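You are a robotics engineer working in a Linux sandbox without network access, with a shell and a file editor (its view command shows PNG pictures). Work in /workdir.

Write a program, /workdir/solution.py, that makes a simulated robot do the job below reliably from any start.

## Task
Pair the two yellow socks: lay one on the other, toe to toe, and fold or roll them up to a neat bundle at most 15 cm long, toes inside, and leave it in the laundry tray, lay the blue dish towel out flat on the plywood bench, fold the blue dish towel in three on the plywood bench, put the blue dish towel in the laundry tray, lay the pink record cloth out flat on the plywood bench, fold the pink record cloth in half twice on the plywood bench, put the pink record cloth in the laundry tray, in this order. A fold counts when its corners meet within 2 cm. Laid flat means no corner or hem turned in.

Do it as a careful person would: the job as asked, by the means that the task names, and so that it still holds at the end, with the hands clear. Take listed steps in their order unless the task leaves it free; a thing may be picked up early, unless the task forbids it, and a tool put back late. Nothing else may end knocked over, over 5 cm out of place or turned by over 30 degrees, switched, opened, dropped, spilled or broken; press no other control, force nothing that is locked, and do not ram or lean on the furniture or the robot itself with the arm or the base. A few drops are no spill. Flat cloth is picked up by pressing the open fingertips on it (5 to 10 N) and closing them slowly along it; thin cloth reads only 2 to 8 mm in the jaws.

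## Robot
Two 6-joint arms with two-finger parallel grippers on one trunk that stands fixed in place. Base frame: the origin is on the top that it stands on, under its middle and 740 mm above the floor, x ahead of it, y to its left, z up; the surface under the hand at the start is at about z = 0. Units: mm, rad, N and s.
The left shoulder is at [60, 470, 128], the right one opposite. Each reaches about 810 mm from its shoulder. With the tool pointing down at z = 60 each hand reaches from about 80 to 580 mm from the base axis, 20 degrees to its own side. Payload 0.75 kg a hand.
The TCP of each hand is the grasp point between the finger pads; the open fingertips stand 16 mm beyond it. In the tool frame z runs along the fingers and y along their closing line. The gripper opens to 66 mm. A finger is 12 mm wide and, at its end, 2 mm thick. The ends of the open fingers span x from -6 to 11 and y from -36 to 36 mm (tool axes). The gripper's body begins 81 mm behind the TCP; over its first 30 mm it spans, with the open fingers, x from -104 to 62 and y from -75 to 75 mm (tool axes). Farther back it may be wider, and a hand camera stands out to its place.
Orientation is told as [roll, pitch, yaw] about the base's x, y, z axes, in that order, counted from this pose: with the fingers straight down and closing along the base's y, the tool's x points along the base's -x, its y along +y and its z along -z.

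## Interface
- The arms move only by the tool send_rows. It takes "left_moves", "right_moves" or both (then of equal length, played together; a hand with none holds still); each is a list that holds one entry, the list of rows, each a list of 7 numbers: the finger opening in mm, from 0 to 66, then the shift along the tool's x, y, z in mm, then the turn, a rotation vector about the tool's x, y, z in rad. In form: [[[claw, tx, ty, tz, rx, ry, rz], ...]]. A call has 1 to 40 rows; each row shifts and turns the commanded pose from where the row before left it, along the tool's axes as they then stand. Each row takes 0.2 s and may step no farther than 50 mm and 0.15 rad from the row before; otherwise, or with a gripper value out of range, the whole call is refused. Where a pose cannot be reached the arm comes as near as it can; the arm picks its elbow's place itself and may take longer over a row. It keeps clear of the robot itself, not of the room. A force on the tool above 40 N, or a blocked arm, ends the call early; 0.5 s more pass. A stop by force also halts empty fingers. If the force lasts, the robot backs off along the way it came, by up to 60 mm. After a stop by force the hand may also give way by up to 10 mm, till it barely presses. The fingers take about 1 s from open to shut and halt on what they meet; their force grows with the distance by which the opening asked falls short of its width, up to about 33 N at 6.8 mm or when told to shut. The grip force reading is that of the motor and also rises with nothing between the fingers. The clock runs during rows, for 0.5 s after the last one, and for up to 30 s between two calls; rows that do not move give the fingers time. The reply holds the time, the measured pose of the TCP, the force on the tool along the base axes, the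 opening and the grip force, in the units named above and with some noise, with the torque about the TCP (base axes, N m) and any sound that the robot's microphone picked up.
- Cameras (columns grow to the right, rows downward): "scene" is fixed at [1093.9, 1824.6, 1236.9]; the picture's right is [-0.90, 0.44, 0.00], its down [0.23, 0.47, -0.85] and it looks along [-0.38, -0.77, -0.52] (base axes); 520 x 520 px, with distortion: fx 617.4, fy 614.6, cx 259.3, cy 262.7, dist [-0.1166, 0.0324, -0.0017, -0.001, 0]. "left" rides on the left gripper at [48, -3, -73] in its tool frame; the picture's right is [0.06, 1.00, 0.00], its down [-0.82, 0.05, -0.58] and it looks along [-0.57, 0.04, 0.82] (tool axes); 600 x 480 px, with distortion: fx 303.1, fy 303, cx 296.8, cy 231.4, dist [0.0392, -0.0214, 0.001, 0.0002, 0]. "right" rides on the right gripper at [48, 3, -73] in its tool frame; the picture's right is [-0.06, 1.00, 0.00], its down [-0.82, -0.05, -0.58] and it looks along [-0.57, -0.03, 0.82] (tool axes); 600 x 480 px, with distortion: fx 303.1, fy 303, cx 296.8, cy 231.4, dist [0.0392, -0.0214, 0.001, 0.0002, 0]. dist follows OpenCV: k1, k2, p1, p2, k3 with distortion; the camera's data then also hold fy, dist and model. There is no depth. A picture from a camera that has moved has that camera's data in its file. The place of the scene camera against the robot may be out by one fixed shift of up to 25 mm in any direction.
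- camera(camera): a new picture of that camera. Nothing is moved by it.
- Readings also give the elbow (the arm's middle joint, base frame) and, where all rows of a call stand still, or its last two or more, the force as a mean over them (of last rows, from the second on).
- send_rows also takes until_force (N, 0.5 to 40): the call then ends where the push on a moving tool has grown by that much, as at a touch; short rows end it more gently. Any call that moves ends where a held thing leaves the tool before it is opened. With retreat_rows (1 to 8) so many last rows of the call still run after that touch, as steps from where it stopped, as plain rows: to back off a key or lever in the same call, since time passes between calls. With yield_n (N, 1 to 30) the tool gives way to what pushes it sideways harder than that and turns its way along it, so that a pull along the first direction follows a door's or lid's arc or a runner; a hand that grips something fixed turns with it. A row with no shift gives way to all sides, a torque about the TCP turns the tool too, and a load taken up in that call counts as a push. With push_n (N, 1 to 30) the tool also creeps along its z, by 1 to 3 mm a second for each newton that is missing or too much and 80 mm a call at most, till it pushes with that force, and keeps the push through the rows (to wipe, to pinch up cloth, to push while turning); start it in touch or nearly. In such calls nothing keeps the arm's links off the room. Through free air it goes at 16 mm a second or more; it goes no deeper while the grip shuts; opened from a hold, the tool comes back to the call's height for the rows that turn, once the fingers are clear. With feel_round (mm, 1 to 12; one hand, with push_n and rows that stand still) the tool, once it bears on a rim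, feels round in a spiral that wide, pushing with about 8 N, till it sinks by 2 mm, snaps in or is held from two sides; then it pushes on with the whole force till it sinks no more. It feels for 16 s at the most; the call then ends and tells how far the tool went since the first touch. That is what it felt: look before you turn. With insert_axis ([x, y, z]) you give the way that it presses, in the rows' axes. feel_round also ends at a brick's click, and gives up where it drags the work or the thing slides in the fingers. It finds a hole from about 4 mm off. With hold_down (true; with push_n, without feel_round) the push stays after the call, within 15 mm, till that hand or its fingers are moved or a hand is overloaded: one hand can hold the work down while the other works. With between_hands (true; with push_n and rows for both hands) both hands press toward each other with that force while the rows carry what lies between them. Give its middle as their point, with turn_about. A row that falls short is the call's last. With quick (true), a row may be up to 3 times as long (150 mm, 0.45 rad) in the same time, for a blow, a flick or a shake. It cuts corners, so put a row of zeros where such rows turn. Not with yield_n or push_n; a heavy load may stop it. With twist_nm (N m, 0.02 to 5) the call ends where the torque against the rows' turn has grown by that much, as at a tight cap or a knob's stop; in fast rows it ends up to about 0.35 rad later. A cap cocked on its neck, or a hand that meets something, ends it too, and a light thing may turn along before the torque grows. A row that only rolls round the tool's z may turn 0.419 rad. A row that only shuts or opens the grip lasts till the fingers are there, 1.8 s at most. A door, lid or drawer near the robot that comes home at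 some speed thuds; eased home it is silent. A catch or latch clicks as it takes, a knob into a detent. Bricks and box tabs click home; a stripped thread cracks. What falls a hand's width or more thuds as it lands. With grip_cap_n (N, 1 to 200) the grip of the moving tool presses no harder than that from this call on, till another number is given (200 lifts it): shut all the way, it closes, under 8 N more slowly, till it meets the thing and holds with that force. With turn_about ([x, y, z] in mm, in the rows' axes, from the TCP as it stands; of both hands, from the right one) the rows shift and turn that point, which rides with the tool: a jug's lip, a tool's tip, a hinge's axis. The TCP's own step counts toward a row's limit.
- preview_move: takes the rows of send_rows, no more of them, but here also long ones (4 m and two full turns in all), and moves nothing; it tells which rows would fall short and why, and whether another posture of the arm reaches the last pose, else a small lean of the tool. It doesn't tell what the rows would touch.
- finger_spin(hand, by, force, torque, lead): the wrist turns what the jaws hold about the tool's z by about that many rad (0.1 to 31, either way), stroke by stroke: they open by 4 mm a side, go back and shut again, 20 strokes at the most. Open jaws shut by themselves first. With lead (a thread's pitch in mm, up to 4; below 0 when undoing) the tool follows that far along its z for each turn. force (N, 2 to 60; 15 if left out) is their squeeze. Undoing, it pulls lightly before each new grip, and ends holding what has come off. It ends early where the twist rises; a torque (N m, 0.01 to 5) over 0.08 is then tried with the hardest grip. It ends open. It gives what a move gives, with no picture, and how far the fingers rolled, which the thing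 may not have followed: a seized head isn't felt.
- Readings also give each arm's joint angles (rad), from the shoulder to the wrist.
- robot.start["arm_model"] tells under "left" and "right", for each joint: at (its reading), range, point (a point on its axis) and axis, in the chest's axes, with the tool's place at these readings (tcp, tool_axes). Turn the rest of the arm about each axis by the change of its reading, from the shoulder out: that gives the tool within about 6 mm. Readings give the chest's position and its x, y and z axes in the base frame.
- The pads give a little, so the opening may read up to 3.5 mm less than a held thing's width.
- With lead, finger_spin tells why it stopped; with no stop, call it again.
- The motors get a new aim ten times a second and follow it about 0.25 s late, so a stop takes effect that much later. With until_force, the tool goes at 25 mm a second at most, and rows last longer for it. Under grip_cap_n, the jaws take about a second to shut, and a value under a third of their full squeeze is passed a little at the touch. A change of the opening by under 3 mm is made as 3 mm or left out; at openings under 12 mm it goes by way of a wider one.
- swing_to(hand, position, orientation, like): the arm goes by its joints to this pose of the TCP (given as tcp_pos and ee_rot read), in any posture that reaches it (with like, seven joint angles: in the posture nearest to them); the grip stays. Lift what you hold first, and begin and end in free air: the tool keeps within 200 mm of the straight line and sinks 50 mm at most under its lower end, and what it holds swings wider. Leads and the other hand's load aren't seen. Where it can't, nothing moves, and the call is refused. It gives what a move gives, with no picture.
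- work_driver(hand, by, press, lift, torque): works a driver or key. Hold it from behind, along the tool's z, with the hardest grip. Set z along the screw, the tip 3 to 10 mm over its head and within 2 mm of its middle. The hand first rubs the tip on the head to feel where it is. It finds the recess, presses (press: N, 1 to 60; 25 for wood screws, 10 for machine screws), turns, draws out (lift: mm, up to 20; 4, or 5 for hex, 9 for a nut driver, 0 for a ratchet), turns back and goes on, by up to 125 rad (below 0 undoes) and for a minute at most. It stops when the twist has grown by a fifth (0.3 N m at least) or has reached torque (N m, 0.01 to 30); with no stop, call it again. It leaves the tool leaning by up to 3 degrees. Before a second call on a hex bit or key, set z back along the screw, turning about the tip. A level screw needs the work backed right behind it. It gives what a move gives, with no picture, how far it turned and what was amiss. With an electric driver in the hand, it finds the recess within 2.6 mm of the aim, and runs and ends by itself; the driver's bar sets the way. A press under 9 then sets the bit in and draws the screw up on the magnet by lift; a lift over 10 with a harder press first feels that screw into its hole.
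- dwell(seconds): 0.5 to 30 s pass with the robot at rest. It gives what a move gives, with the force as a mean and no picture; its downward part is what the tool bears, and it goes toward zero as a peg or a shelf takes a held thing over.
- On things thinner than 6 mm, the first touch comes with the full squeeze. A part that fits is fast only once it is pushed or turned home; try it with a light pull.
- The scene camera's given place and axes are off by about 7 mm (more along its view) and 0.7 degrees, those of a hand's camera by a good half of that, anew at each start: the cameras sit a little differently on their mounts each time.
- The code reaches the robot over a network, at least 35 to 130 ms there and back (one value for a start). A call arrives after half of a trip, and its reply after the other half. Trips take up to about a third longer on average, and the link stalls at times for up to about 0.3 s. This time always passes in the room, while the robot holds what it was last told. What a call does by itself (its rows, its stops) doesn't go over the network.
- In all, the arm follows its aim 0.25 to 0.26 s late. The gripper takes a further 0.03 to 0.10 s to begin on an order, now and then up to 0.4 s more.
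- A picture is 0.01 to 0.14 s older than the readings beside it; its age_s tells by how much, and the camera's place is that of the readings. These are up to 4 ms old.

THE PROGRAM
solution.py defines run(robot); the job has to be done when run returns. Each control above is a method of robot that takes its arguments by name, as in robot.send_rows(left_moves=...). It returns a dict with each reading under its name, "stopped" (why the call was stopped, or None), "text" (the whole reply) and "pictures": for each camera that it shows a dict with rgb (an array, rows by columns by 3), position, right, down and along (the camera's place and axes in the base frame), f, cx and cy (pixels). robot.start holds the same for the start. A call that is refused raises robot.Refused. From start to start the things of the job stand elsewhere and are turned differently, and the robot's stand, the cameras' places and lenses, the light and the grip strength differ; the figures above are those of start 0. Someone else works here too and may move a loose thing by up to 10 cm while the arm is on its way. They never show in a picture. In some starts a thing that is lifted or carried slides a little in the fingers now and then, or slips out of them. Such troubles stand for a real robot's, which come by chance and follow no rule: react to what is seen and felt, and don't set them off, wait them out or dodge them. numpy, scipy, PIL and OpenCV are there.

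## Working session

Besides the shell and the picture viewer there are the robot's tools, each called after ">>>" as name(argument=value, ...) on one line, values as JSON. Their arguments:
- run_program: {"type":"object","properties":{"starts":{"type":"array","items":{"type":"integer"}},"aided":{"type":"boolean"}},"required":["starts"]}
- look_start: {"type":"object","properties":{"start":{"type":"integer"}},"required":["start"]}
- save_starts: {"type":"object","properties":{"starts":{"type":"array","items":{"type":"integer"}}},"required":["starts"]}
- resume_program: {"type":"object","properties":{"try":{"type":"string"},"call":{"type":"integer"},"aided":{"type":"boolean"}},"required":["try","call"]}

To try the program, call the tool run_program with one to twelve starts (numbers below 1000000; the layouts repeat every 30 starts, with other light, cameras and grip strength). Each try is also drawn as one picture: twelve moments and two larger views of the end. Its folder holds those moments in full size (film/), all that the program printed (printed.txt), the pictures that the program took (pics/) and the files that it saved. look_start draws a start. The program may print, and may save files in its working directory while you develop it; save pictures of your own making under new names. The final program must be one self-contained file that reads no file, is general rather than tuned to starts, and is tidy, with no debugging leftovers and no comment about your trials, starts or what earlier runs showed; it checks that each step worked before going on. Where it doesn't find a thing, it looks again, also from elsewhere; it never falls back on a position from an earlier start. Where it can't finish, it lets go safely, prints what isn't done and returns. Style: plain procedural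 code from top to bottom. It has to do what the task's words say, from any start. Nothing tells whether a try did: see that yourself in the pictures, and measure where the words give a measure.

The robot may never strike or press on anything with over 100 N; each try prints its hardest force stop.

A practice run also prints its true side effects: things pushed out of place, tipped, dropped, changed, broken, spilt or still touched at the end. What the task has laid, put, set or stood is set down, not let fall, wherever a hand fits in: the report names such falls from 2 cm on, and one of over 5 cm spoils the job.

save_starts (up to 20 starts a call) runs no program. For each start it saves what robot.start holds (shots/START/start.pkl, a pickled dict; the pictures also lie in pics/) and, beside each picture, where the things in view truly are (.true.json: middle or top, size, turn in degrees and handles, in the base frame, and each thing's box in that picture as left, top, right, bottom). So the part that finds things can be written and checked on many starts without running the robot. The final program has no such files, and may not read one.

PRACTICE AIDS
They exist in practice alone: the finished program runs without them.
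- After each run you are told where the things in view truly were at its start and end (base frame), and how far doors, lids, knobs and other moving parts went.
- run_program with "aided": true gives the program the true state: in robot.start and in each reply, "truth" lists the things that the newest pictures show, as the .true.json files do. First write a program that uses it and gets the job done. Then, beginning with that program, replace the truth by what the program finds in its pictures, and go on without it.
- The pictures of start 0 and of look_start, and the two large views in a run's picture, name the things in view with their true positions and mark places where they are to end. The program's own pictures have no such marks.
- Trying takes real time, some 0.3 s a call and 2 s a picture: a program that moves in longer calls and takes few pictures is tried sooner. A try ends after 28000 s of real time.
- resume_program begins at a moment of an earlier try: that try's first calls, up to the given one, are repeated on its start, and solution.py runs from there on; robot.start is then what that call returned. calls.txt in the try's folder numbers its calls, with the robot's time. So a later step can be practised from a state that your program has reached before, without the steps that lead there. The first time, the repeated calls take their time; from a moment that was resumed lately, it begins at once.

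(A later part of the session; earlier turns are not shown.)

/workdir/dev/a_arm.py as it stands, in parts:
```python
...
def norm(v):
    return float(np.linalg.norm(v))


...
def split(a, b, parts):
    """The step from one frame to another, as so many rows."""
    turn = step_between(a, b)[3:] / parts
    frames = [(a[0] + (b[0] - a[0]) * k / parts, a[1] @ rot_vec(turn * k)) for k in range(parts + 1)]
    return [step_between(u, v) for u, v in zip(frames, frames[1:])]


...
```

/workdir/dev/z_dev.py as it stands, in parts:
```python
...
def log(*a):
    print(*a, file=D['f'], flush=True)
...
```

```bash
cd /workdir; cat dev/f_sock.py dev/g_run.py dev/z_dev.py dev/x_common.py dev/x6.py dev/x8.py dev/r.sh dev/t9.py dev/t10.py dev/mos.py dev/dry.py dev/x7.py
```

```text
# ---------------------------------------------------------------- the socks

SOCK_DEPTH, PAIR_DEPTH, SOCK_HEIGHT = 40.0, 46.0, 5.0
NEAR_LANE, FAR_LANE = 175.0, 390.0


def find_socks(pics):
    """The socks, told apart even where they just touch; one patch only where they overlap."""
    found = find('yellow', pics, SOCK_HEIGHT, 2)
    if sum(s['area'] for s in found) < 30000 and len(found) == 1:
        found = find('yellow', survey(), SOCK_HEIGHT, 2)
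    whole = found[0]
    room = ndimage.distance_transform_edt(whole['mask']) * CELL
    for waist in range(6, 34, 3) if len(found) == 1 and whole['area'] > 33000 else ():
        labels, count = ndimage.label(room > waist)
        cores = 1 + np.argsort(-np.bincount(labels.ravel())[1:])[:2]
        if count > 1 and (labels == cores[1]).sum() > 30:
            first, second = (ndimage.distance_transform_edt(labels != k) for k in cores)
            return [{**whole, **shape_of(whole['mask'] & part, whole['known'])} for part in (first <= second, first > second)]
    return found


def ends_of(shape):
    """By hand, the end of a long thing on its side and the way from there into the thing; None for a heap."""
    line, body = shape['line'], GRID[shape['mask']]
    tips = [shape['centre']]
    for turn in range(3):
        tips.append(line[np.linalg.norm(line - tips[-1], axis=1).argmax()])
    if norm(tips[-1] - tips[-2]) < 260:
        return None
    ends = []
    for tip in sorted(tips[-2:], key=lambda p: -p[1]):
        near = body[np.linalg.norm(body - tip, axis=1) < 140]
        inward = unit(near.mean(0) - tip)
        for turn in range(3):
            along = near @ inward - (near @ inward).min()
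            first, second = (near[np.abs(along - depth) < 18].mean(0) for depth in (36, 80))
            inward = unit(second - first)
        ends.append((first - (first @ inward - (near @ inward).min()) * inward, inward))
    return dict(zip(HANDS, ends))


def deep_in(end, depth):
    return end[0] + depth * end[1], end[1]


def bend_of(shape):
    """The middle of a flat sock at its heel, and the way in which the heel juts out."""
    ends = ends_of(shape)
    normal = across(unit(ends['left'][0] - ends['right'][0]))
    off = (shape['line'] - ends['left'][0]) @ normal
    heel = np.abs(off).argmax()
    bulge = normal * np.sign(off[heel])
    return shape['line'][off * np.sign(off[heel]) > abs(off[heel]) - 6].mean(0) - 40 * bulge, bulge


def is_flat(sock, slack=0.0):
    """Whether a sock lies stretched out across the bench, with no twist in it."""
    ends = ends_of(sock)
    if not ends or ends['left'][0][1] - ends['right'][0][1] < 265 or not 23500 - 500 * slack < sock['area'] < 34000:
        return False
    room = ndimage.distance_transform_edt(sock['mask']) * CELL
    labels = ndimage.label(room > 25 - slack)[0]
    cores = [set(labels[np.linalg.norm(GRID - deep_in(end, 55)[0], axis=-1) < 25]) - {0} for end in ends.values()]
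    return bool(cores[0] & cores[1])


def ribbing(pic, end):
    """How clearly a picture shows lengthwise ribs, about 8 mm apart, near the end of a sock."""
    steps = np.arange(-32, 32) * 0.8
    along, over = np.meshgrid(*[np.fft.fftfreq(64, 0.8)] * 2, indexing='ij')
    ribs = (np.abs(np.hypot(along, over) - 0.125) < 0.03) & (np.abs(along) < 0.7 * np.abs(over))
    peaks = []
    for depth in (18, 32):
        flat = end[0] + (depth + steps[:, None, None]) * end[1] + steps[None, :, None] * across(end[1])
        u, v = project(pic, np.dstack([flat, np.full((64, 64), SOCK_HEIGHT)]))
        rgb = cv2.remap(pic['rgb'].astype(np.float32), u, v, cv2.INTER_LINEAR) + 2
        grey = np.log(rgb[..., :2].sum(-1))
        inside = ndimage.binary_erosion(likeness(cv2.GaussianBlur(rgb, (0, 0), 2), pic['hand'], 'yellow') > 0, iterations=3)
        fine = np.clip(grey - cv2.GaussianBlur(grey, (0, 0), 3), -0.05, 0.05) * inside
        peaks.append(np.abs(np.fft.fft2(fine * np.outer(np.hanning(64), np.hanning(64))))[ribs].max())
    return max(peaks)


def toe_hand(sock):
    """The hand on whose side the toe lies: the other end shows the ribs of the cuff."""
    ends = ends_of(sock)
    views = stances({h: deep_in(end, 25) for h, end in ends.items()}, dict.fromkeys(HANDS, 0.0))
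    ribs = {pic['hand']: ribbing(pic, ends[pic['hand']]) for pic in look({h: backed(p, 150) for h, p in views.items()})}
    t = min(D['truth']['yellow sock'], key=lambda t: norm(xy(t['centre']) - sock['centre']))  #DEV
    log('RES ribs', {h: round(float(v), 1) for h, v in ribs.items()}, 'true toe', min(HANDS, key=lambda h: norm(ends[h][0] - xy(t['own_corners'][0]))))  #DEV
    return min(ribs, key=ribs.get)


def move_sock(sock, goals, bulge, z):
    """Lifts a sock by both ends and lays them on the goals, turning it over if its heel should jut the other way."""
    ends = ends_of(sock)
    over = np.pi * np.sign(bulge[0]) * (bend_of(sock)[1] @ bulge < 0)
    turns = {h: wrap(angle_of(goals[h][1]) - angle_of(ends[h][1])) - SIDE[h] * over for h in HANDS}
    grips = {h: off_rim(deep_in(ends[h], SOCK_DEPTH), 58) for h in HANDS}
    if None in grips.values():
        return trail_sock(sock, FAR_LANE, 'left')
    if not take(sock, grips, turns, 58, top=15):
        return False
    depths = {h: norm(grips[h][0] - ends[h][0]) for h in HANDS}
    places = {h: moved_to(h, deep_in(goals[h], depths[h])[0], z, turns[h]) for h in HANDS}

    def stage(off, height):
        return {h: raised(shifted(p, off * bulge), z + height) for h, p in places.items()}
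    legs = [{**stage(off, height), 'speed': 150} for off, height in ((85, 100), (50, 55), (8, 16))]
    if not set_down(hoist(stage(100, 140)) + [{'rows': 2}] + legs, places, 34):
        return False
    stroke({h: deep_in(goals[h], depths[h] + 15) for h in HANDS}, z)
    return True


def trail_sock(sock, lane, cuff, shun=()):
    """Draws a sock out along a lane toward a hand's side, by its cuff if that can be told."""
    options = [(best_tip(sock, HANDS, shun)[1])]
    if ends_of(sock) and not shun:
        options.insert(0, off_rim(deep_in(ends_of(sock)[other(toe_hand(sock))], SOCK_DEPTH)))
    grip = next(g for g in options if g and min(effort(h, g) for h in HANDS) < np.inf)
    hand = 'left' if effort('left', grip) < 2 else handier(grip)
    y = SIDE[cuff] * (min(215, tray_edge() - 40) if hand == cuff else 145)
    trail(sock, hand, grip, vec(lane, y), vec(0, 385 * SIDE[cuff]), 315)
    return False


def stack_socks(pics):
    """Lays one sock flat in the middle of the bench and the other on it, toe to toe; returns the pair and its toe side."""
    toe, shun, slack = None, [], 0.0
    for attempt in range(20):
        socks = sorted(find_socks(pics), key=lambda s: (is_flat(s, slack) and s['centre'][0] > NEAR_LANE + 60, s['centre'][0]))
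        base, second = socks[-1], socks[0]
        note(f"socks {[(int(s['area']), is_flat(s, slack), s['centre'].round(0).tolist()) for s in socks]} toe {toe}", 'sock')  #DEV
        if len(socks) == 1 or not is_flat(base, slack):
            lane = FAR_LANE if len(socks) == 2 else NEAR_LANE
            trail_sock(base, lane, 'left', shun if len(socks) == 1 else ())
            toe, shun, slack = None, [vec(lane, 215)], slack + 0.5
        else:
            toe = toe or toe_hand(base)
            ends, (bend, bulge) = ends_of(base), bend_of(base)
            middle = (ends['left'][0] + ends['right'][0]) / 2
            turn = wrap(np.pi / 2 - angle_of(ends['left'][0] - ends['right'][0]))
            goal = vec(FAR_LANE - 45 * np.sign(bulge[0]), min(40 * SIDE[toe], tray_edge() - 225))
            if norm(goal - middle) > 45 or abs(turn) > 0.3:
                goals = {h: (goal + turned(at - middle, turn), turned(inward, turn)) for h, (at, inward) in ends.items()}
                toe = toe if move_sock(base, goals, turned(bulge, turn), 8) else None
            elif not is_flat(second, slack) or toe_hand(second) != toe:
                trail_sock(second, NEAR_LANE, other(toe))
                slack += 0.7
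            elif move_sock(second, ends, bulge, 12):
                pair = find('yellow', overview(), 8.0)[0]
                note(f"paired {pair['area']} {base['area']} {ends} {ends_of(pair)}", 'sock')  #DEV
                if lies_on(pair, base):
                    return pair, toe
                toe = None
        pics = overview(60)
    raise GiveUp('the socks do not lie on each other')


def lies_on(pair, base):
    """Whether two socks together cover little more than the lower one did."""
    beyond = ndimage.distance_transform_edt(~base['mask'])[pair['mask']] * CELL
    return ends_of(pair) is not None and (beyond > 22).sum() * CELL ** 2 < 600


def fold_socks(pair, toe):
    """Folds the feet onto the legs and the cuffs over the feet; returns the bundle, or what came of it."""
    for attempt in range(4):
        ends = ends_of(pair)
        if not ends:
            break
        grip, cuff = deep_in(ends[toe], PAIR_DEPTH), ends[other(toe)][0]
        leg = unit(cuff - bend_of(pair)[0])
        turn = wrap(angle_of(leg) - angle_of(grip[1]))
        if take(pair, {toe: grip}, {toe: turn}, 64, 15, 0.07):
            flip({toe: moved_to(toe, cuff - (PAIR_DEPTH + TUNE['short']) * leg, 20, turn)}, 40)
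        pair = find('yellow', overview(), 14.0)[0]
        note(f"foot folded {size_of(pair)}", 'sock')  #DEV
    for attempt in range(4):
        width, length = size_of(pair)
        if not (width < 125 and 175 < length < 255):
            break
        grip, behind = end_grip(pair, -leg, PAIR_DEPTH)
        hand = other(toe)
        if take(pair, {hand: grip}, {hand: 0.0}, 64, 25, 0.07):
            goal = grip[0] + (behind - PAIR_DEPTH + TUNE['over']) * grip[1]
            if flip({hand: moved_to(hand, goal, 28)}, 40):
                if TUNE['look']: note(f"unstroked {size_of(find('yellow', overview(), 25.0)[0])}", 'sock')  #DEV
                stroke({hand: (goal - 18 * grip[1], -grip[1])}, 30)
        pair = find('yellow', overview(), 22.0)[0]
        note(f"bundle {size_of(pair)}", 'sock')  #DEV
    return pair


def is_bundle(shape):
    width, length = size_of(shape)
    return TUNE['lax'] or length < 152 and width < 125


def pair_socks(pics):
    """Makes a bundle of the socks and puts it in the tray; begins anew where a step comes out badly."""
    for attempt in range(4):
        bundle = fold_socks(*stack_socks(pics))
        if is_bundle(bundle):
            bundle = put_in_tray(bundle, 85, 80, top=45)
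            note(f"in tray {size_of(bundle)} {beyond_rim(bundle['line'], S['tray']).max():.0f}", 'sock')  #DEV
            if is_bundle(bundle) and lies_in_tray(bundle):
                return
        pics = survey()
    raise GiveUp('the socks do not stay in a bundle')


# ---------------------------------------------------------------- the job

def run(robot):
    to_do = ['the socks, paired, in the tray', 'the dish towel, folded, in the tray', 'the record cloth, folded, in the tray']
    begin(robot)
    try:
        pics = survey()
        calibrate(pics)
        learn_bench(pics)
        find_tray(pics)
        heap = find(TOWEL['colour'], pics, 12.0)[0]['centre']
        park(RECORD_CLOTH, pics)
        pair_socks(overview(60))
        to_do.pop(0)
        for cloth, place in ((TOWEL, heap), (RECORD_CLOTH, PARKING)):
            fold_away(cloth, look_at(place))
            to_do.pop(0)
    except (GiveUp, robot.Refused) as reason:
        print('Stopped: %s. Not done: %s.' % (reason, '; '.join(to_do)))
        put_down(HANDS)
    move({h: raised(S['aim'][h], 260) for h in HANDS}, {h: rest(h) for h in HANDS})

import time, pickle
np.set_printoptions(precision=2, suppress=True, linewidth=200)
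D = dict(n=0, t=time.time(), f=open('log.txt', 'w'), pics=[], truth={})
def log(*a):
    print(*a, file=D['f'], flush=True)
KNOWN=('time_s','left_','right_','chest','left joints','right joints')
def trace_move(hands, sent, n):
    r = S['last']; D['n'] += 1
    log(f"[{D['n']}] rows={n} t={r['time_s']} real={time.time()-D['t']:.0f} {r['stopped'] or ''}", *[l for l in r['text'].split('\n') if not l.startswith(KNOWN)],
        *[f"| {h[0]} {where(h)[:3].round(0)} {where(h)[3:]} lag{(read_pose(h)[0]-sent[h][0]).round(0)} Fz={r[h+'_contact_force'][2]} op={r[h+'_opening']}/{r[h+'_gripper_force']}" for h in hands])
    keep_truth(r)
    if r['time_s'] > D.get('cap', 1e9): raise SystemError('time cap')
def keep_truth(r):
    for t in r.get('truth') or []:
        D['truth'].setdefault(t['name'], [])
    seen = {}
    for t in r.get('truth') or []: seen.setdefault(t['name'], []).append(t)
    D['truth'].update(seen)
def trace_snap(hand, r):
    D['n'] += 1; keep_truth(r); log(f"[{D['n']}] cam {hand}")
def truth(name, k=0):
    return [v for n, v in D['truth'].items() if name in n][0][k]
def tlog(name):
    for n, v in D['truth'].items():
        if name in n:
            for t in v: log('    TRUE', n, 'c', t['centre'], 'own', t['own_corners'], 'open', t['lies_open'], 'top', t['top_z'])
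def keep(tag, pics):
    D['pics'].append(1)
    with open(f"v{len(D['pics']):03d}_{tag}.pkl", 'wb') as f:
        pickle.dump(dict(pics=[dict({k: v for k, v in p.items() if isinstance(k, str)}, rgb=cv2.imencode('.png', p['rgb'])[1]) for p in pics], truth=dict(D['truth']), n=D['n'], n0=D.get('n0', 0),
                     S={k: v for k, v in S.items() if k not in ('robot', 'last', 'free')}), f)

import traceback
TUNE = dict(peek=0, look=0, lax=0, carry='end', corner=52, short=40, over=10, tilt=0.6, ramp=0.35, tilt2=0.035, near=0, deep=48)
def run(robot):
    try: main(robot)
    except Exception: log(traceback.format_exc()); log('RES crashed', traceback.format_exc().split('\n')[-2]); print('crashed, see log')
    log('RES end wall', time.strftime('%H:%M:%S'))
def setup(robot):
    begin(robot); keep_truth(robot.start)
    pics = survey(); calibrate(pics); learn_bench(pics); keep('survey', pics); find_tray(pics)
    return REF.get(round(float(robot.start['pictures']['scene']['position'][0]), 1), 0), pics
def corners(name): return np.array(truth(name)['own_corners'])
def xy(t): return vec(*t[:2])
def state(h): return f"{S['last'][h+'_opening']}/{S['last'][h+'_gripper_force']}"
def note(tag, name):
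    log('RES', tag, 'view', len(D['pics']), 't', S['last']['time_s'], *[f"{np.array(t['own_corners']).astype(int).tolist()} open {t['lies_open']} top {t['top_z']}" for n, v in D['truth'].items() if name in n for t in v])
def judge(tag, shape):
    box = box_of(shape, vec(1, 0)); c = box.reshape(4, 2)
    off = [(xy(p) - min(c, key=lambda q: norm(q - xy(p)))).round(0).astype(int).tolist() for p in corners(shape['colour'])]
    note(f"{tag} sides {np.array(sides_of(box)).round(0).tolist()} off {off}", shape['colour'])
def dump(h, p, goal, z=50):
    T = stance(h, p, bearing(h, p)); travel({h: raised(T, 110)}); pinch({h: T}, {h: vec(0, 0)}, 60, 40)
    carry({h: pose(p, 260, S['aim'][h][3]), 'speed': 400}, {h: pose(goal, 300, 0), 'speed': 400}, {h: pose(goal, z, 0), 'speed': 300}); let_go([h], 60)
def clear_socks():
    for t in list(D['truth']['yellow sock']):
        p = (xy(t['neck']) + xy(t['own_corners'][1])) / 2 if t['lies_open'] > 0.9 else xy(t['centre']); dump('left', p, in_tray(85, 90))
def restore(robot):
    import base64
    key = min(STATE, key=lambda k: norm(STATE[k][1] - vec(*robot.start['left_tcp_pos'], *robot.start['right_tcp_pos'])) + abs(STATE[k][2] - robot.start['time_s']))
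    old, D['truth'], D['n0'], pics = pickle.loads(base64.b64decode(STATE[key][0])); log('RES restored', key, 'wall', time.strftime('%H:%M:%S'))
    for p in pics: p['rgb'] = cv2.imdecode(p['rgb'], 1)
    S.clear(); S.update(old); S.update(robot=robot, last=robot.start)
    f = np.full((480, 600), 255, np.uint8)
    for o in FINGER_OUTLINES: cv2.fillPoly(f, [np.array(o)], 0)
    S['free'] = dict(left=f, right=f); return key, pics
def peek(tag, hands=HANDS):
    for h in hands:
        D['k'] = D.get('k', 0) + 1
        im = np.ascontiguousarray(snap(h)['rgb'][60:330, 130:460, ::-1])
        cv2.putText(im, f"{tag} {h[0]} {state(h)} z{where(h)[2]:.0f}", (3, 14), 0, 0.5, (0, 0, 255), 1); cv2.imwrite(f"p{D['k']:03d}.png", im)
def main(robot):
    s, pics = setup(robot); D['cap'] = 330
    TUNE.update(look=1, lax=1); log('RES', s, TUNE)
    if s % 3 == 2 or s in (13, 28):
        TUNE['carry'] = 'side' if s in (8, 13) else 'end'
        park(RECORD_CLOTH, pics); return pair_socks(overview(60))
    if s % 3 == 0: park(RECORD_CLOTH, pics)
    clear_socks()
    fold_away(RECORD_CLOTH if s % 3 else TOWEL, look_at(xy(truth('pink' if s % 3 else 'blue')['centre'])))
def main(robot):
    key, pics = restore(robot); TUNE.update(lax=1); log('RES', TUNE)
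    cloth = RECORD_CLOTH
    shape = find('pink', overview(60))[0]
    for way, share, hands, size in cloth['folds'][TUNE.get('first', 0):TUNE.get('last', 9)]:
        shape = fold(shape, way, share, hands); has_size(shape, size)
    if TUNE.get('last', 9) > 2:
        has_size(put_in_tray(shape, *cloth['place']), size)
#!/bin/bash
cd /workdir; date; d=${2:-$(ls -t runs | head -1)}; echo $d; grep -E "RES|TRUE|stopped in|Error|File" runs/$d/log.txt | grep -v "RES down\|RES {" | sed 's/: the force on the tool.*//' | cut -c1-250; python3 dev/pk.py $d ${1:-6} 2>/dev/null
"""collect shapes with truth"""
import sys,re; sys.path.insert(0,'/workdir/dev')
from off import *
G=parts('a_arm','b_cam','d_see'); free(G); out=[]
for d in sorted(glob.glob('/workdir/runs/0[0-9][0-9]_start*')):
    if int(d.split('/')[-1][:3])<13 or not os.path.exists(d+'/log.txt'): continue
    fs=sorted(glob.glob(d+'/v*.pkl'))
    for line in open(d+'/log.txt'):
        m=re.match(r'RES flatten.* view (\d+) .*open ([0-9.]+)',line)
        if not m: continue
        f=fs[int(m.group(1))-1]; v=load(G,f); G['S'].setdefault('bench',np.ones((410,650),bool))
        c0=eval(re.search(r'\[\[.*\]\]',line).group(0))
        for colour,name in (('blue','blue dish towel'),('pink','pink record cloth')):
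            t=v['truth'][name][0]
            if np.abs(np.array(t['own_corners']).astype(int)-c0).max()>1: continue
            s=G['patches'](v['pics'],colour,2.0)
            if s: out.append(dict(file=f,colour=colour,shape=s[0],corners=np.array(t['own_corners']),open=t['lies_open'],img=mosaic(G,v['pics'])))
pickle.dump(out,open('/tmp/shapes.pkl','wb')); print(len(out),sum(o['open']<0.85 for o in out))
import sys; sys.path.insert(0,'/workdir/dev')
from off import *
G=parts('a_arm','b_cam','d_see'); O=pickle.load(open('/tmp/shapes.pkl','rb')); ims=[]; seen=[]
for o in O:
    if not 0.33<o['open']<0.85 or any(np.abs(o['corners']-c).max()<15 for c in seen): continue
    seen.append(o['corners']); s=o['shape']; m=o['img'].copy()
    for i,c in enumerate(o['corners']): cv2.circle(m,tuple(px(G,c).tolist()),2,(255,0,0),-1); cv2.putText(m,str(i),tuple((px(G,c)+[3,-3]).tolist()),0,0.35,(255,0,0),1)
    for c in G['corners_of'](s): cv2.circle(m,tuple(px(G,c['at']).tolist()),5,(0,0,0),1); cv2.putText(m,'%.0f'%np.degrees(c['angle']),tuple((px(G,c['at']-25*c['inward'])+[-8,4]).tolist()),0,0.3,(0,0,0),1)
    x,y=px(G,s['centre']); m=np.pad(m,((150,150),(150,150),(0,0)))[y+150-115:y+150+115,x+150-135:x+150+135]; ims.append(m)
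print(len(ims)); tile(ims,7)
"""mos.py RUN_DIR name lo hi [scale] [step]: top-view mosaics of the saved looks with the true corners"""
import sys,glob; sys.path.insert(0,'/workdir/dev')
from off import *
G=parts('a_arm','b_cam','d_see'); free(G)
def one(f,name,k,box):
    d=load(G,f); m=mosaic(G,d['pics']); m=np.clip(255*(m/255.)**0.75,0,255).astype(np.uint8)
    m=cv2.resize(m,None,fx=k,fy=k,interpolation=cv2.INTER_CUBIC)
    for n,v in d['truth'].items():
        if name in n:
            for t in v:
                for i,c in enumerate(t.get('own_corners',[])):
                    cv2.circle(m,tuple(px(G,c,k).tolist()),3,(255,0,0),1); cv2.putText(m,str(i),tuple((px(G,c,k)+[4,-3]).tolist()),0,0.4,(255,0,0),1)
    a,b=px(G,box[:2],k),px(G,box[2:],k); m=np.ascontiguousarray(m[a[1]:b[1],a[0]:b[0]])
    cv2.putText(m,f.split('/')[-2][4:]+' '+f.split('/')[-1][:4],(3,14),0,0.5,(0,255,0),1); return m
if __name__=='__main__':
    name=sys.argv[1]; k=float(sys.argv[2]); box=[60,-330,700,330]; ims=[]
    for a in sys.argv[3:]:
        if a.startswith('box='): box=[float(v) for v in a[4:].split(',')]; continue
        run,sel=a.split(':'); fs=sorted(glob.glob(f'/workdir/runs/{run}/v*.pkl'))
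        idx=[]
        for s in sel.split(','):
            if '-' in s[1:]: lo,hi=s.split('-'); idx+=list(range(int(lo),min(int(hi),len(fs))+1))
            else: idx.append(int(s) if int(s)>0 else len(fs)+1+int(s))
        ims+=[one(fs[i-1],name,k,box) for i in idx]
    tile(ims,min(len(ims),max(1,1900//ims[0].shape[1])))
"""dry run against a kinematic stand-in with a still, painted bench, to catch crashes"""
import sys,pickle,json,os,numpy as np,runpy,cv2
from scipy.spatial.transform import Rotation as Rot
s=sys.argv[1]; st=pickle.load(open(f'/workdir/shots/{s}/start.pkl','rb'))
st['truth']=json.load(open(f'/workdir/shots/{s}/pics/000_scene.true.json'))['things']
os.makedirs('/tmp/dry',exist_ok=True); os.chdir('/tmp/dry')
g=runpy.run_path('/workdir/solution.py'); G=g['run'].__globals__
R0=np.diag([-1.,1,-1])
bench=np.zeros((900,1400,3),np.uint8); bench[:]=(190,160,115)
def paint(pts,c): cv2.fillPoly(bench,[np.int32([(y+700,x) for x,y in pts])],c)
paint([(280,280),(630,280),(630,600),(280,600)],(225,225,225))
for a in sys.argv[2:]:
    if a=='blue': paint([(160,-130),(560,-130),(560,145),(160,145)],(60,100,160)); paint([(250,-200),(330,-200),(330,-380),(250,-380)],(175,95,115))
    if a=='pink': paint([(190,-65),(440,-65),(440,185),(190,185)],(175,95,115))
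    if a=='heap': paint([(520,-180),(620,-240),(600,-400),(550,-447),(500,-330)],(60,100,160)); paint([(250,-200),(330,-170),(350,-380),(250,-380)],(175,95,115))
    if a=='sock':
        paint([(250,-200),(330,-200),(330,-380),(250,-380)],(175,95,115))
        cv2.polylines(bench,[np.int32([(y+700,x) for x,y in [(420,-165),(330,-51),(400,120)]])],False,(200,160,50),75)
        cv2.polylines(bench,[np.int32([(y+700,x) for x,y in [(170,-30),(180,230)]])],False,(200,160,50),65)
def frames(r,h): return np.array(r[h+'_tcp_pos'],float),Rot.from_euler('xyz',r[h+'_ee_rot']).as_matrix()@R0
class Robot:
    Refused=RuntimeError
    def __init__(s): s.start=st; s.r=dict(st,text='')
    def send_rows(s,**k):
        r=dict(s.r)
        for h in ('left','right'):
            for row in k.get(h+'_moves',[[]])[0]:
                m=3 if k.get('quick') else 1
                assert np.linalg.norm(row[1:4])<=50*m and np.linalg.norm(row[4:])<=0.15*m and 0<=row[0]<=66,row
                p,R=frames(r,h); p=p+R@row[1:4]; R=R@Rot.from_rotvec(row[4:]).as_matrix()
                r[h+'_tcp_pos']=p; r[h+'_ee_rot']=Rot.from_matrix(R@R0).as_euler('xyz'); q=G['inverse'](h,p,R); q[[0,3,5]]*=-G['SIDE'][h]
                r[h+'_joint angles']=np.insert(q,2,0); r[h+'_opening']=max(row[0],2); r[h+'_contact_force']=[0,0,10]; r[h+'_gripper_force']=20*(row[0]==0)
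        r['time_s']=round(r['time_s']+0.55+0.2*len(k.get('left_moves',k.get('right_moves'))[0]),1); s.r=r; return r
    def camera(s,camera):
        if camera=='scene': return st
        c=dict(st['pictures'][camera]); p0,R_0=frames(st,camera); p,R=frames(s.r,camera); M=R@R_0.T
        c['position']=p+M@(np.array(c['position'])-p0)
        for k in ('right','down','along'): c[k]=M@c[k]
        u,v=np.meshgrid(np.arange(600.),np.arange(480.)); d=((u-c['cx'])/c['f'])[...,None]*c['right']+((v-c['cy'])/c['f'])[...,None]*c['down']+c['along']
        P=c['position']+d*(c['position'][2]/np.maximum(-d[...,2:],1e-3)); c['dist']=[0]*5
        c['rgb']=cv2.remap(bench,np.float32(P[...,1]+700),np.float32(P[...,0]),1)
        return dict(pictures={camera:c},truth=st['truth'])
def cal(p):
    f=np.full((480,600),255,np.uint8)
    for o in G['FINGER_OUTLINES']: cv2.fillPoly(f,[np.array(o)],0)
    G['S']['free']=dict(left=f,right=f)
G['calibrate']=cal; G['keep']=lambda*a:0
def lw(p): G['S']['wood']={h:np.log(np.array([192,117])/162) for h in ('left','right')}
G['learn_bench']=lambda p:(lw(p),G['S'].update(bench=np.ones((410,650),bool)))
g['run'](Robot())
def main(robot):
    s, pics = setup(robot); TUNE.update(look=1, lax=1)
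    base, second = find_socks(pics); e = ends_of(base)
    print(move_sock(second, e, bend_of(base)[1], 12), lies_on(base, base))
    print(move_sock(second, e, -bend_of(base)[1], 12))
    fold_socks(base, 'left')
    G = globals(); G['size_of'] = lambda s: vec(90, 210); fold_socks(base, 'right')
    put_in_tray(second, 85, 80, top=45); put_in_tray(find('pink', pics)[0], 85, -68); trail_sock(base, 175, 'right', [vec(0, 0)])
```

```bash
cd /workdir; ls runs | sed 's/_start.*//' | uniq -c; du -sh runs; df -h . | tail -1; ls /tmp/shapes.pkl
```

```text
      1 003
      1 004
      1 005
      6 006
      6 007
      6 008
     12 009
     12 010
      1 011
      1 012
     12 013
      1 014
      1 015
      1 016
     12 017
      1 018
      1 019
      1 020
      1 021
2.8G	runs
/dev/vda        252G  4.6G   77G   6% /
/tmp/shapes.pkl
```

```bash
cd /workdir; python3 dev/t10.py; cat dev/off.py
```

```text
59
"""offline helpers: load the parts and saved pictures"""
import pickle,glob,cv2,numpy as np,os
def parts(*names):
    G={'trace_move':lambda*a:0,'trace_snap':lambda*a:0,'log':print,'show':lambda*a,**k:0}
    for n in names: exec(compile(open(f'/workdir/dev/{n}.py').read(),n,'exec'),G)
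    return G
def load(G,f):
    d=pickle.load(open(f,'rb'))
    for p in d['pics']: p['rgb']=cv2.imdecode(p['rgb'],1)
    G['S'].update(d['S']); return d
def tile(ims,k,name='/workdir/pics/v.png',rgb=True):
    h=max(i.shape[0] for i in ims); w=max(i.shape[1] for i in ims); a=[]
    for i in ims:
        c=np.zeros((h,w,3),np.uint8); c[:i.shape[0],:i.shape[1]]=i if i.ndim==3 else i[...,None]; a.append(c)
    while len(a)%k: a.append(a[0]*0)
    im=np.vstack([np.hstack(a[i:i+k]) for i in range(0,len(a),k)]); cv2.imwrite(name,im[...,::-1] if rgb else im)
def mosaic(G,pics,z=2.):
    t=0;w=0
    for p in pics:
        rgb,wt=G['warped'](p,z); t=t+rgb*wt[...,None]; w=w+wt
    return np.ascontiguousarray(np.clip(t/(w[...,None]+1e-12),0,255).astype(np.uint8))
def px(G,p,k=1): 
    q=((np.asarray(p)[...,:2]-G['ORIGIN'])/G['CELL']+0.5)*k-0.5; return np.round(q[...,::-1]).astype(np.int32)
def free(G):
    f=np.full((480,600),255,np.uint8)
    for o in G['FINGER_OUTLINES']: cv2.fillPoly(f,[np.array(o)],0)
    G['S']['free']=dict(left=f,right=f)
```

View /workdir/pics/v.png

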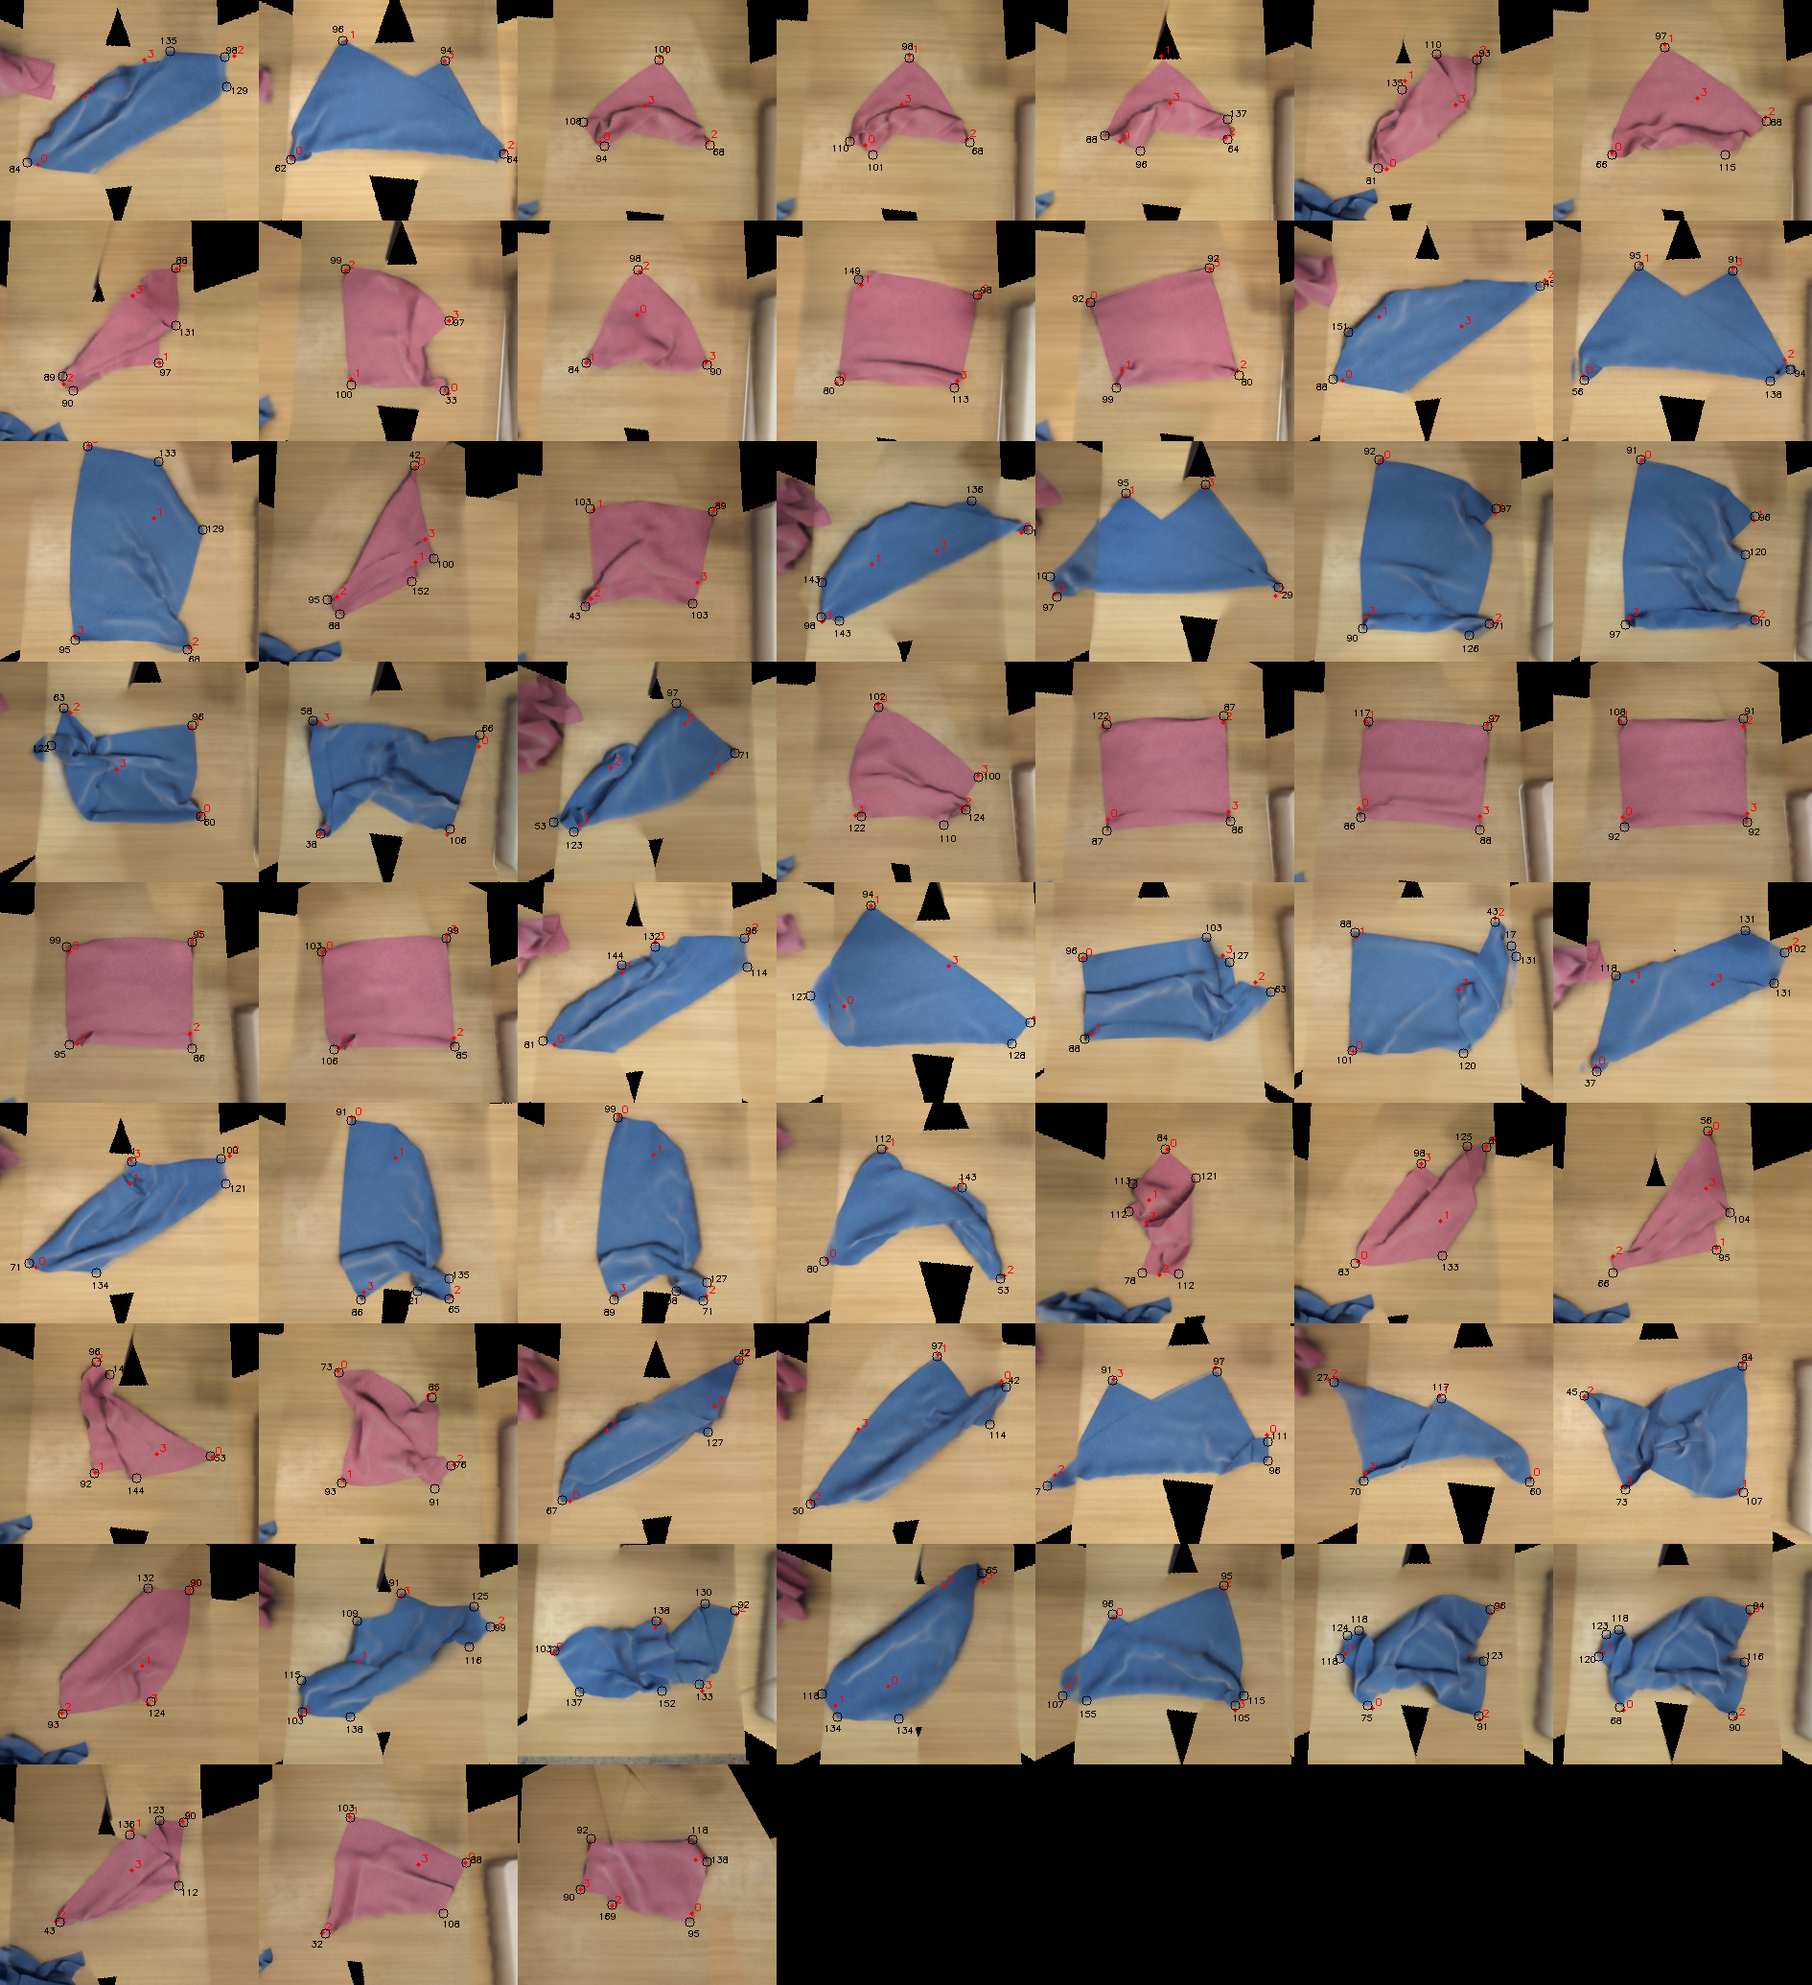

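```bash
cd /workdir; cat > /tmp/a.py <<'E'
import re,glob,numpy as np
from numpy import array
for d in sorted(glob.glob('runs/017_start*')):
    out=[]
    for l in open(d+'/log.txt'):
        if l.startswith('RES flatten'):
            out.append('%s'%l.split()[4])
        elif l.startswith('RES flat?'): out.append('{'+l[10:].split(']]')[0].replace('.0','').replace('[','').replace(']','').replace(' ','')+' '+l.split(']]')[1].split()[0]+'}')
        elif l.startswith('RES hold') and 'None' not in l:
            h=eval(re.sub(r'(\d\.?) +(-?\d)',r'\1,\2',l.split(' ',3)[3]).replace('np.float64','float').replace('np.True_','True').replace('np.False_','False'))
            g,turn,hang,whole=h; v=g['left'][1]+g['right'][1]; c,s=np.cos(turn),np.sin(turn); x=c*v[0]-s*v[1]
            out.append('<%s gap%d t%.1f>'%('FLIP' if x>0.3 else 'same' if x<-0.3 else 'diag',np.linalg.norm(g['left'][0]-g['right'][0]),turn))
        elif l.startswith('RES trail'): out.append('<trail>')
        elif l.startswith('RES fold'): out.append('FOLD')
    if len(out)>3 and any(o[0]=='0' for o in out): print(d[5:],' '.join(out))
E
python3 /tmp/a.py
```

```text
017_start0 0.22 <trail> 0.44 <FLIP gap155 t-0.0> 0.56 <FLIP gap251 t-1.5> 0.57 <diag gap344 t1.2> 0.41 <FLIP gap226 t-1.1> 0.97 {391,410,276,253 24.0} 0.99 {398,409,277,262 14.9} <FLIP gap238 t0.1> 1.02 {409,405,281,276 19.0} 1.03 {409,405,281,276 12.2} FOLD
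017_start1 0.25 <trail> 0.37 <trail> 0.56 <trail> 0.47 <same gap196 t-1.5> 0.48 <FLIP gap169 t-1.5> 0.60 <FLIP gap198 t-1.6> 1.02 {261,261,263,259 10.6} FOLD FOLD
017_start3 0.21 <trail> 0.38 <trail> 0.48 <diag gap400 t-0.5> 0.57 <FLIP gap314 t0.3> 0.39 <FLIP gap187 t-0.6> 0.55 <FLIP gap233 t1.6> 1.02 {406,407,278,280 10.6} FOLD
017_start4 0.31 <trail> 0.67 <same gap154 t-0.1> 0.89 {210,263,279,222 48.6} 0.89 {204,271,277,225 54.8} <FLIP gap232 t-0.0> 0.89 {205,265,277,229 54.4} 0.90 {208,266,277,228 51.0} <FLIP gap232 t-0.0> 0.90 {221,229,264,267 37.8} 0.94 {217,260,267,260 42.4} <FLIP gap232 t0.0>
017_start6 0.21 <trail> 0.42 <diag gap242 t-0.9> 0.42 <FLIP gap311 t-0.2> 0.27 <trail> 0.48 <diag gap356 t-0.8> 0.56 <FLIP gap206 t-0.3> 0.45 <same gap199 t0.1> 0.43 <diag gap257 t0.4>
017_start7 0.30 <trail> 0.44 <same gap206 t-0.3> 0.66 <FLIP gap227 t0.4> 1.01 {261,256,265,260 12.5} 1.01 {262,256,263,263 11.2} FOLD FOLD 0.31 <trail> 0.52 <same gap204 t0.3> 0.51 <FLIP gap227 t0.1>
```

```bash
cd /workdir; grep -E "RES (flatten|pinch|hold|down)" runs/017_start4/log.txt | cut -c1-260; V=$(grep "RES flatten" runs/017_start4/log.txt | sed 's/.*view \([0-9]*\).*/\1/' | tail -n +2 | paste -sd,); python3 dev/mos.py pink 2.2 box=110,-130,510,260 017_start4:$V
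```

```text
RES pinch 60 {'left': 'err=[4. 1.] z=5 F=10.2 -> 4.0/9.4 off=[-1.  5.] lean=[ 0.52 -0.46]'}
RES pinch 60 {'left': 'err=[-1.  3.] z=3 F=14.1 -> 7.2/15.1 off=[-1.  6.] lean=[ 0. -0.]'}
RES flatten 0 share 0.31 view 3 t 64.3 [[418, -360, 1], [374, -311, 1], [328, -147, 1], [316, -234, 29]] open 0.32 top 41.0
RES pinch 58 {'right': 'err=[ 1. -2.] z=3 F=14.3 -> 2.0/5.5 off=[-2. -3.] lean=[ 0. -0.]'}
RES down {'right': array([-0., -2.,  1.])}
RES flatten 1 share 0.67 view 7 t 98.0 [[200, 34, 1], [361, -65, 1], [458, -231, 1], [439, -51, 1]] open 0.64 top 23.0
RES hold 4.3 ({'left': (array([401.27, -66.52]), array([-0.99, -0.14])), 'right': (array([ 423.06, -219.97]), array([-0.99, -0.14]))}, -0.14104751573815788, np.float64(233.82358753147446), False)
RES pinch 52 {'left': 'err=[0. 2.] z=2 F=7.8 -> 1.6/21.9 off=[-1.  8.] lean=[ 0.07 -0.49]', 'right': 'err=[-2. -1.] z=5 F=8.0 -> 2.0/20.1 off=[-3. -3.] lean=[-0.07  0.49]'}
RES down {'left': array([-0.,  0.,  2.]), 'right': array([-1.,  2.,  6.])}
RES flatten 2 share 0.89 view 11 t 140.2 [[270, 225, 1], [269, -39, 1], [494, -37, 1], [521, 161, 1]] open 0.85 top 23.0
RES flatten 3 share 0.89 view 14 t 188.0 [[266, 219, 1], [271, -43, 1], [496, -41, 1], [524, 158, 1]] open 0.86 top 23.0
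RES hold 0.0 ({'left': (array([296.96, 204.65]), array([ 0.97, -0.22])), 'right': (array([301.71, -27.85]), array([ 1.  , -0.01]))}, -0.020393264493852925, 224.0, True)
RES pinch 52 {'left': 'err=[1. 1.] z=1 F=14.7 -> 0.0/0.1 off=[-1.  2.] lean=[-0.04 -0.17]', 'right': 'err=[ 2. -1.] z=3 F=13.4 -> 2.0/18.9 off=[-3. -2.] lean=[0.   0.18]'}
RES flatten 4 share 0.89 view 18 t 209.3 [[268, 215, 1], [272, -42, 5], [496, -43, 1], [522, 162, 1]] open 0.86 top 23.0
RES flatten 5 share 0.90 view 20 t 253.1 [[266, 216, 1], [272, -44, 4], [495, -42, 1], [522, 165, 1]] open 0.87 top 23.0
RES hold 0.0 ({'left': (array([298.42, 202.37]), array([ 0.98, -0.21])), 'right': (array([298.96, -30.  ]), array([1., 0.]))}, -0.0023229852377171234, 224.0, True)
RES pinch 52 {'left': 'err=[1. 2.] z=1 F=9.7 -> 1.6/19.4 off=[-3.  2.] lean=[-0.04 -0.17]', 'right': 'err=[1. 1.] z=3 F=9.3 -> 2.0/13.0 off=[-6. -1.] lean=[-0.    0.18]'}
RES down {'left': array([1., 0., 1.]), 'right': array([0., 0., 3.])}
RES flatten 6 share 0.90 view 24 t 284.4 [[397, 190, 19], [398, -62, 8], [197, -77, 11], [196, 183, 11]] open 0.86 top 19.0
RES flatten 7 share 0.94 view 27 t 323.5 [[457, 188, 2], [394, -52, 6], [198, -75, 9], [196, 184, 11]] open 0.89 top 19.0
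RES hold 0.0 ({'left': (array([230.99, 174.92]), array([1.  , 0.02])), 'right': (array([230.91, -57.99]), array([1.  , 0.07]))}, 0.0003739888664280322, 224.0, True)
```

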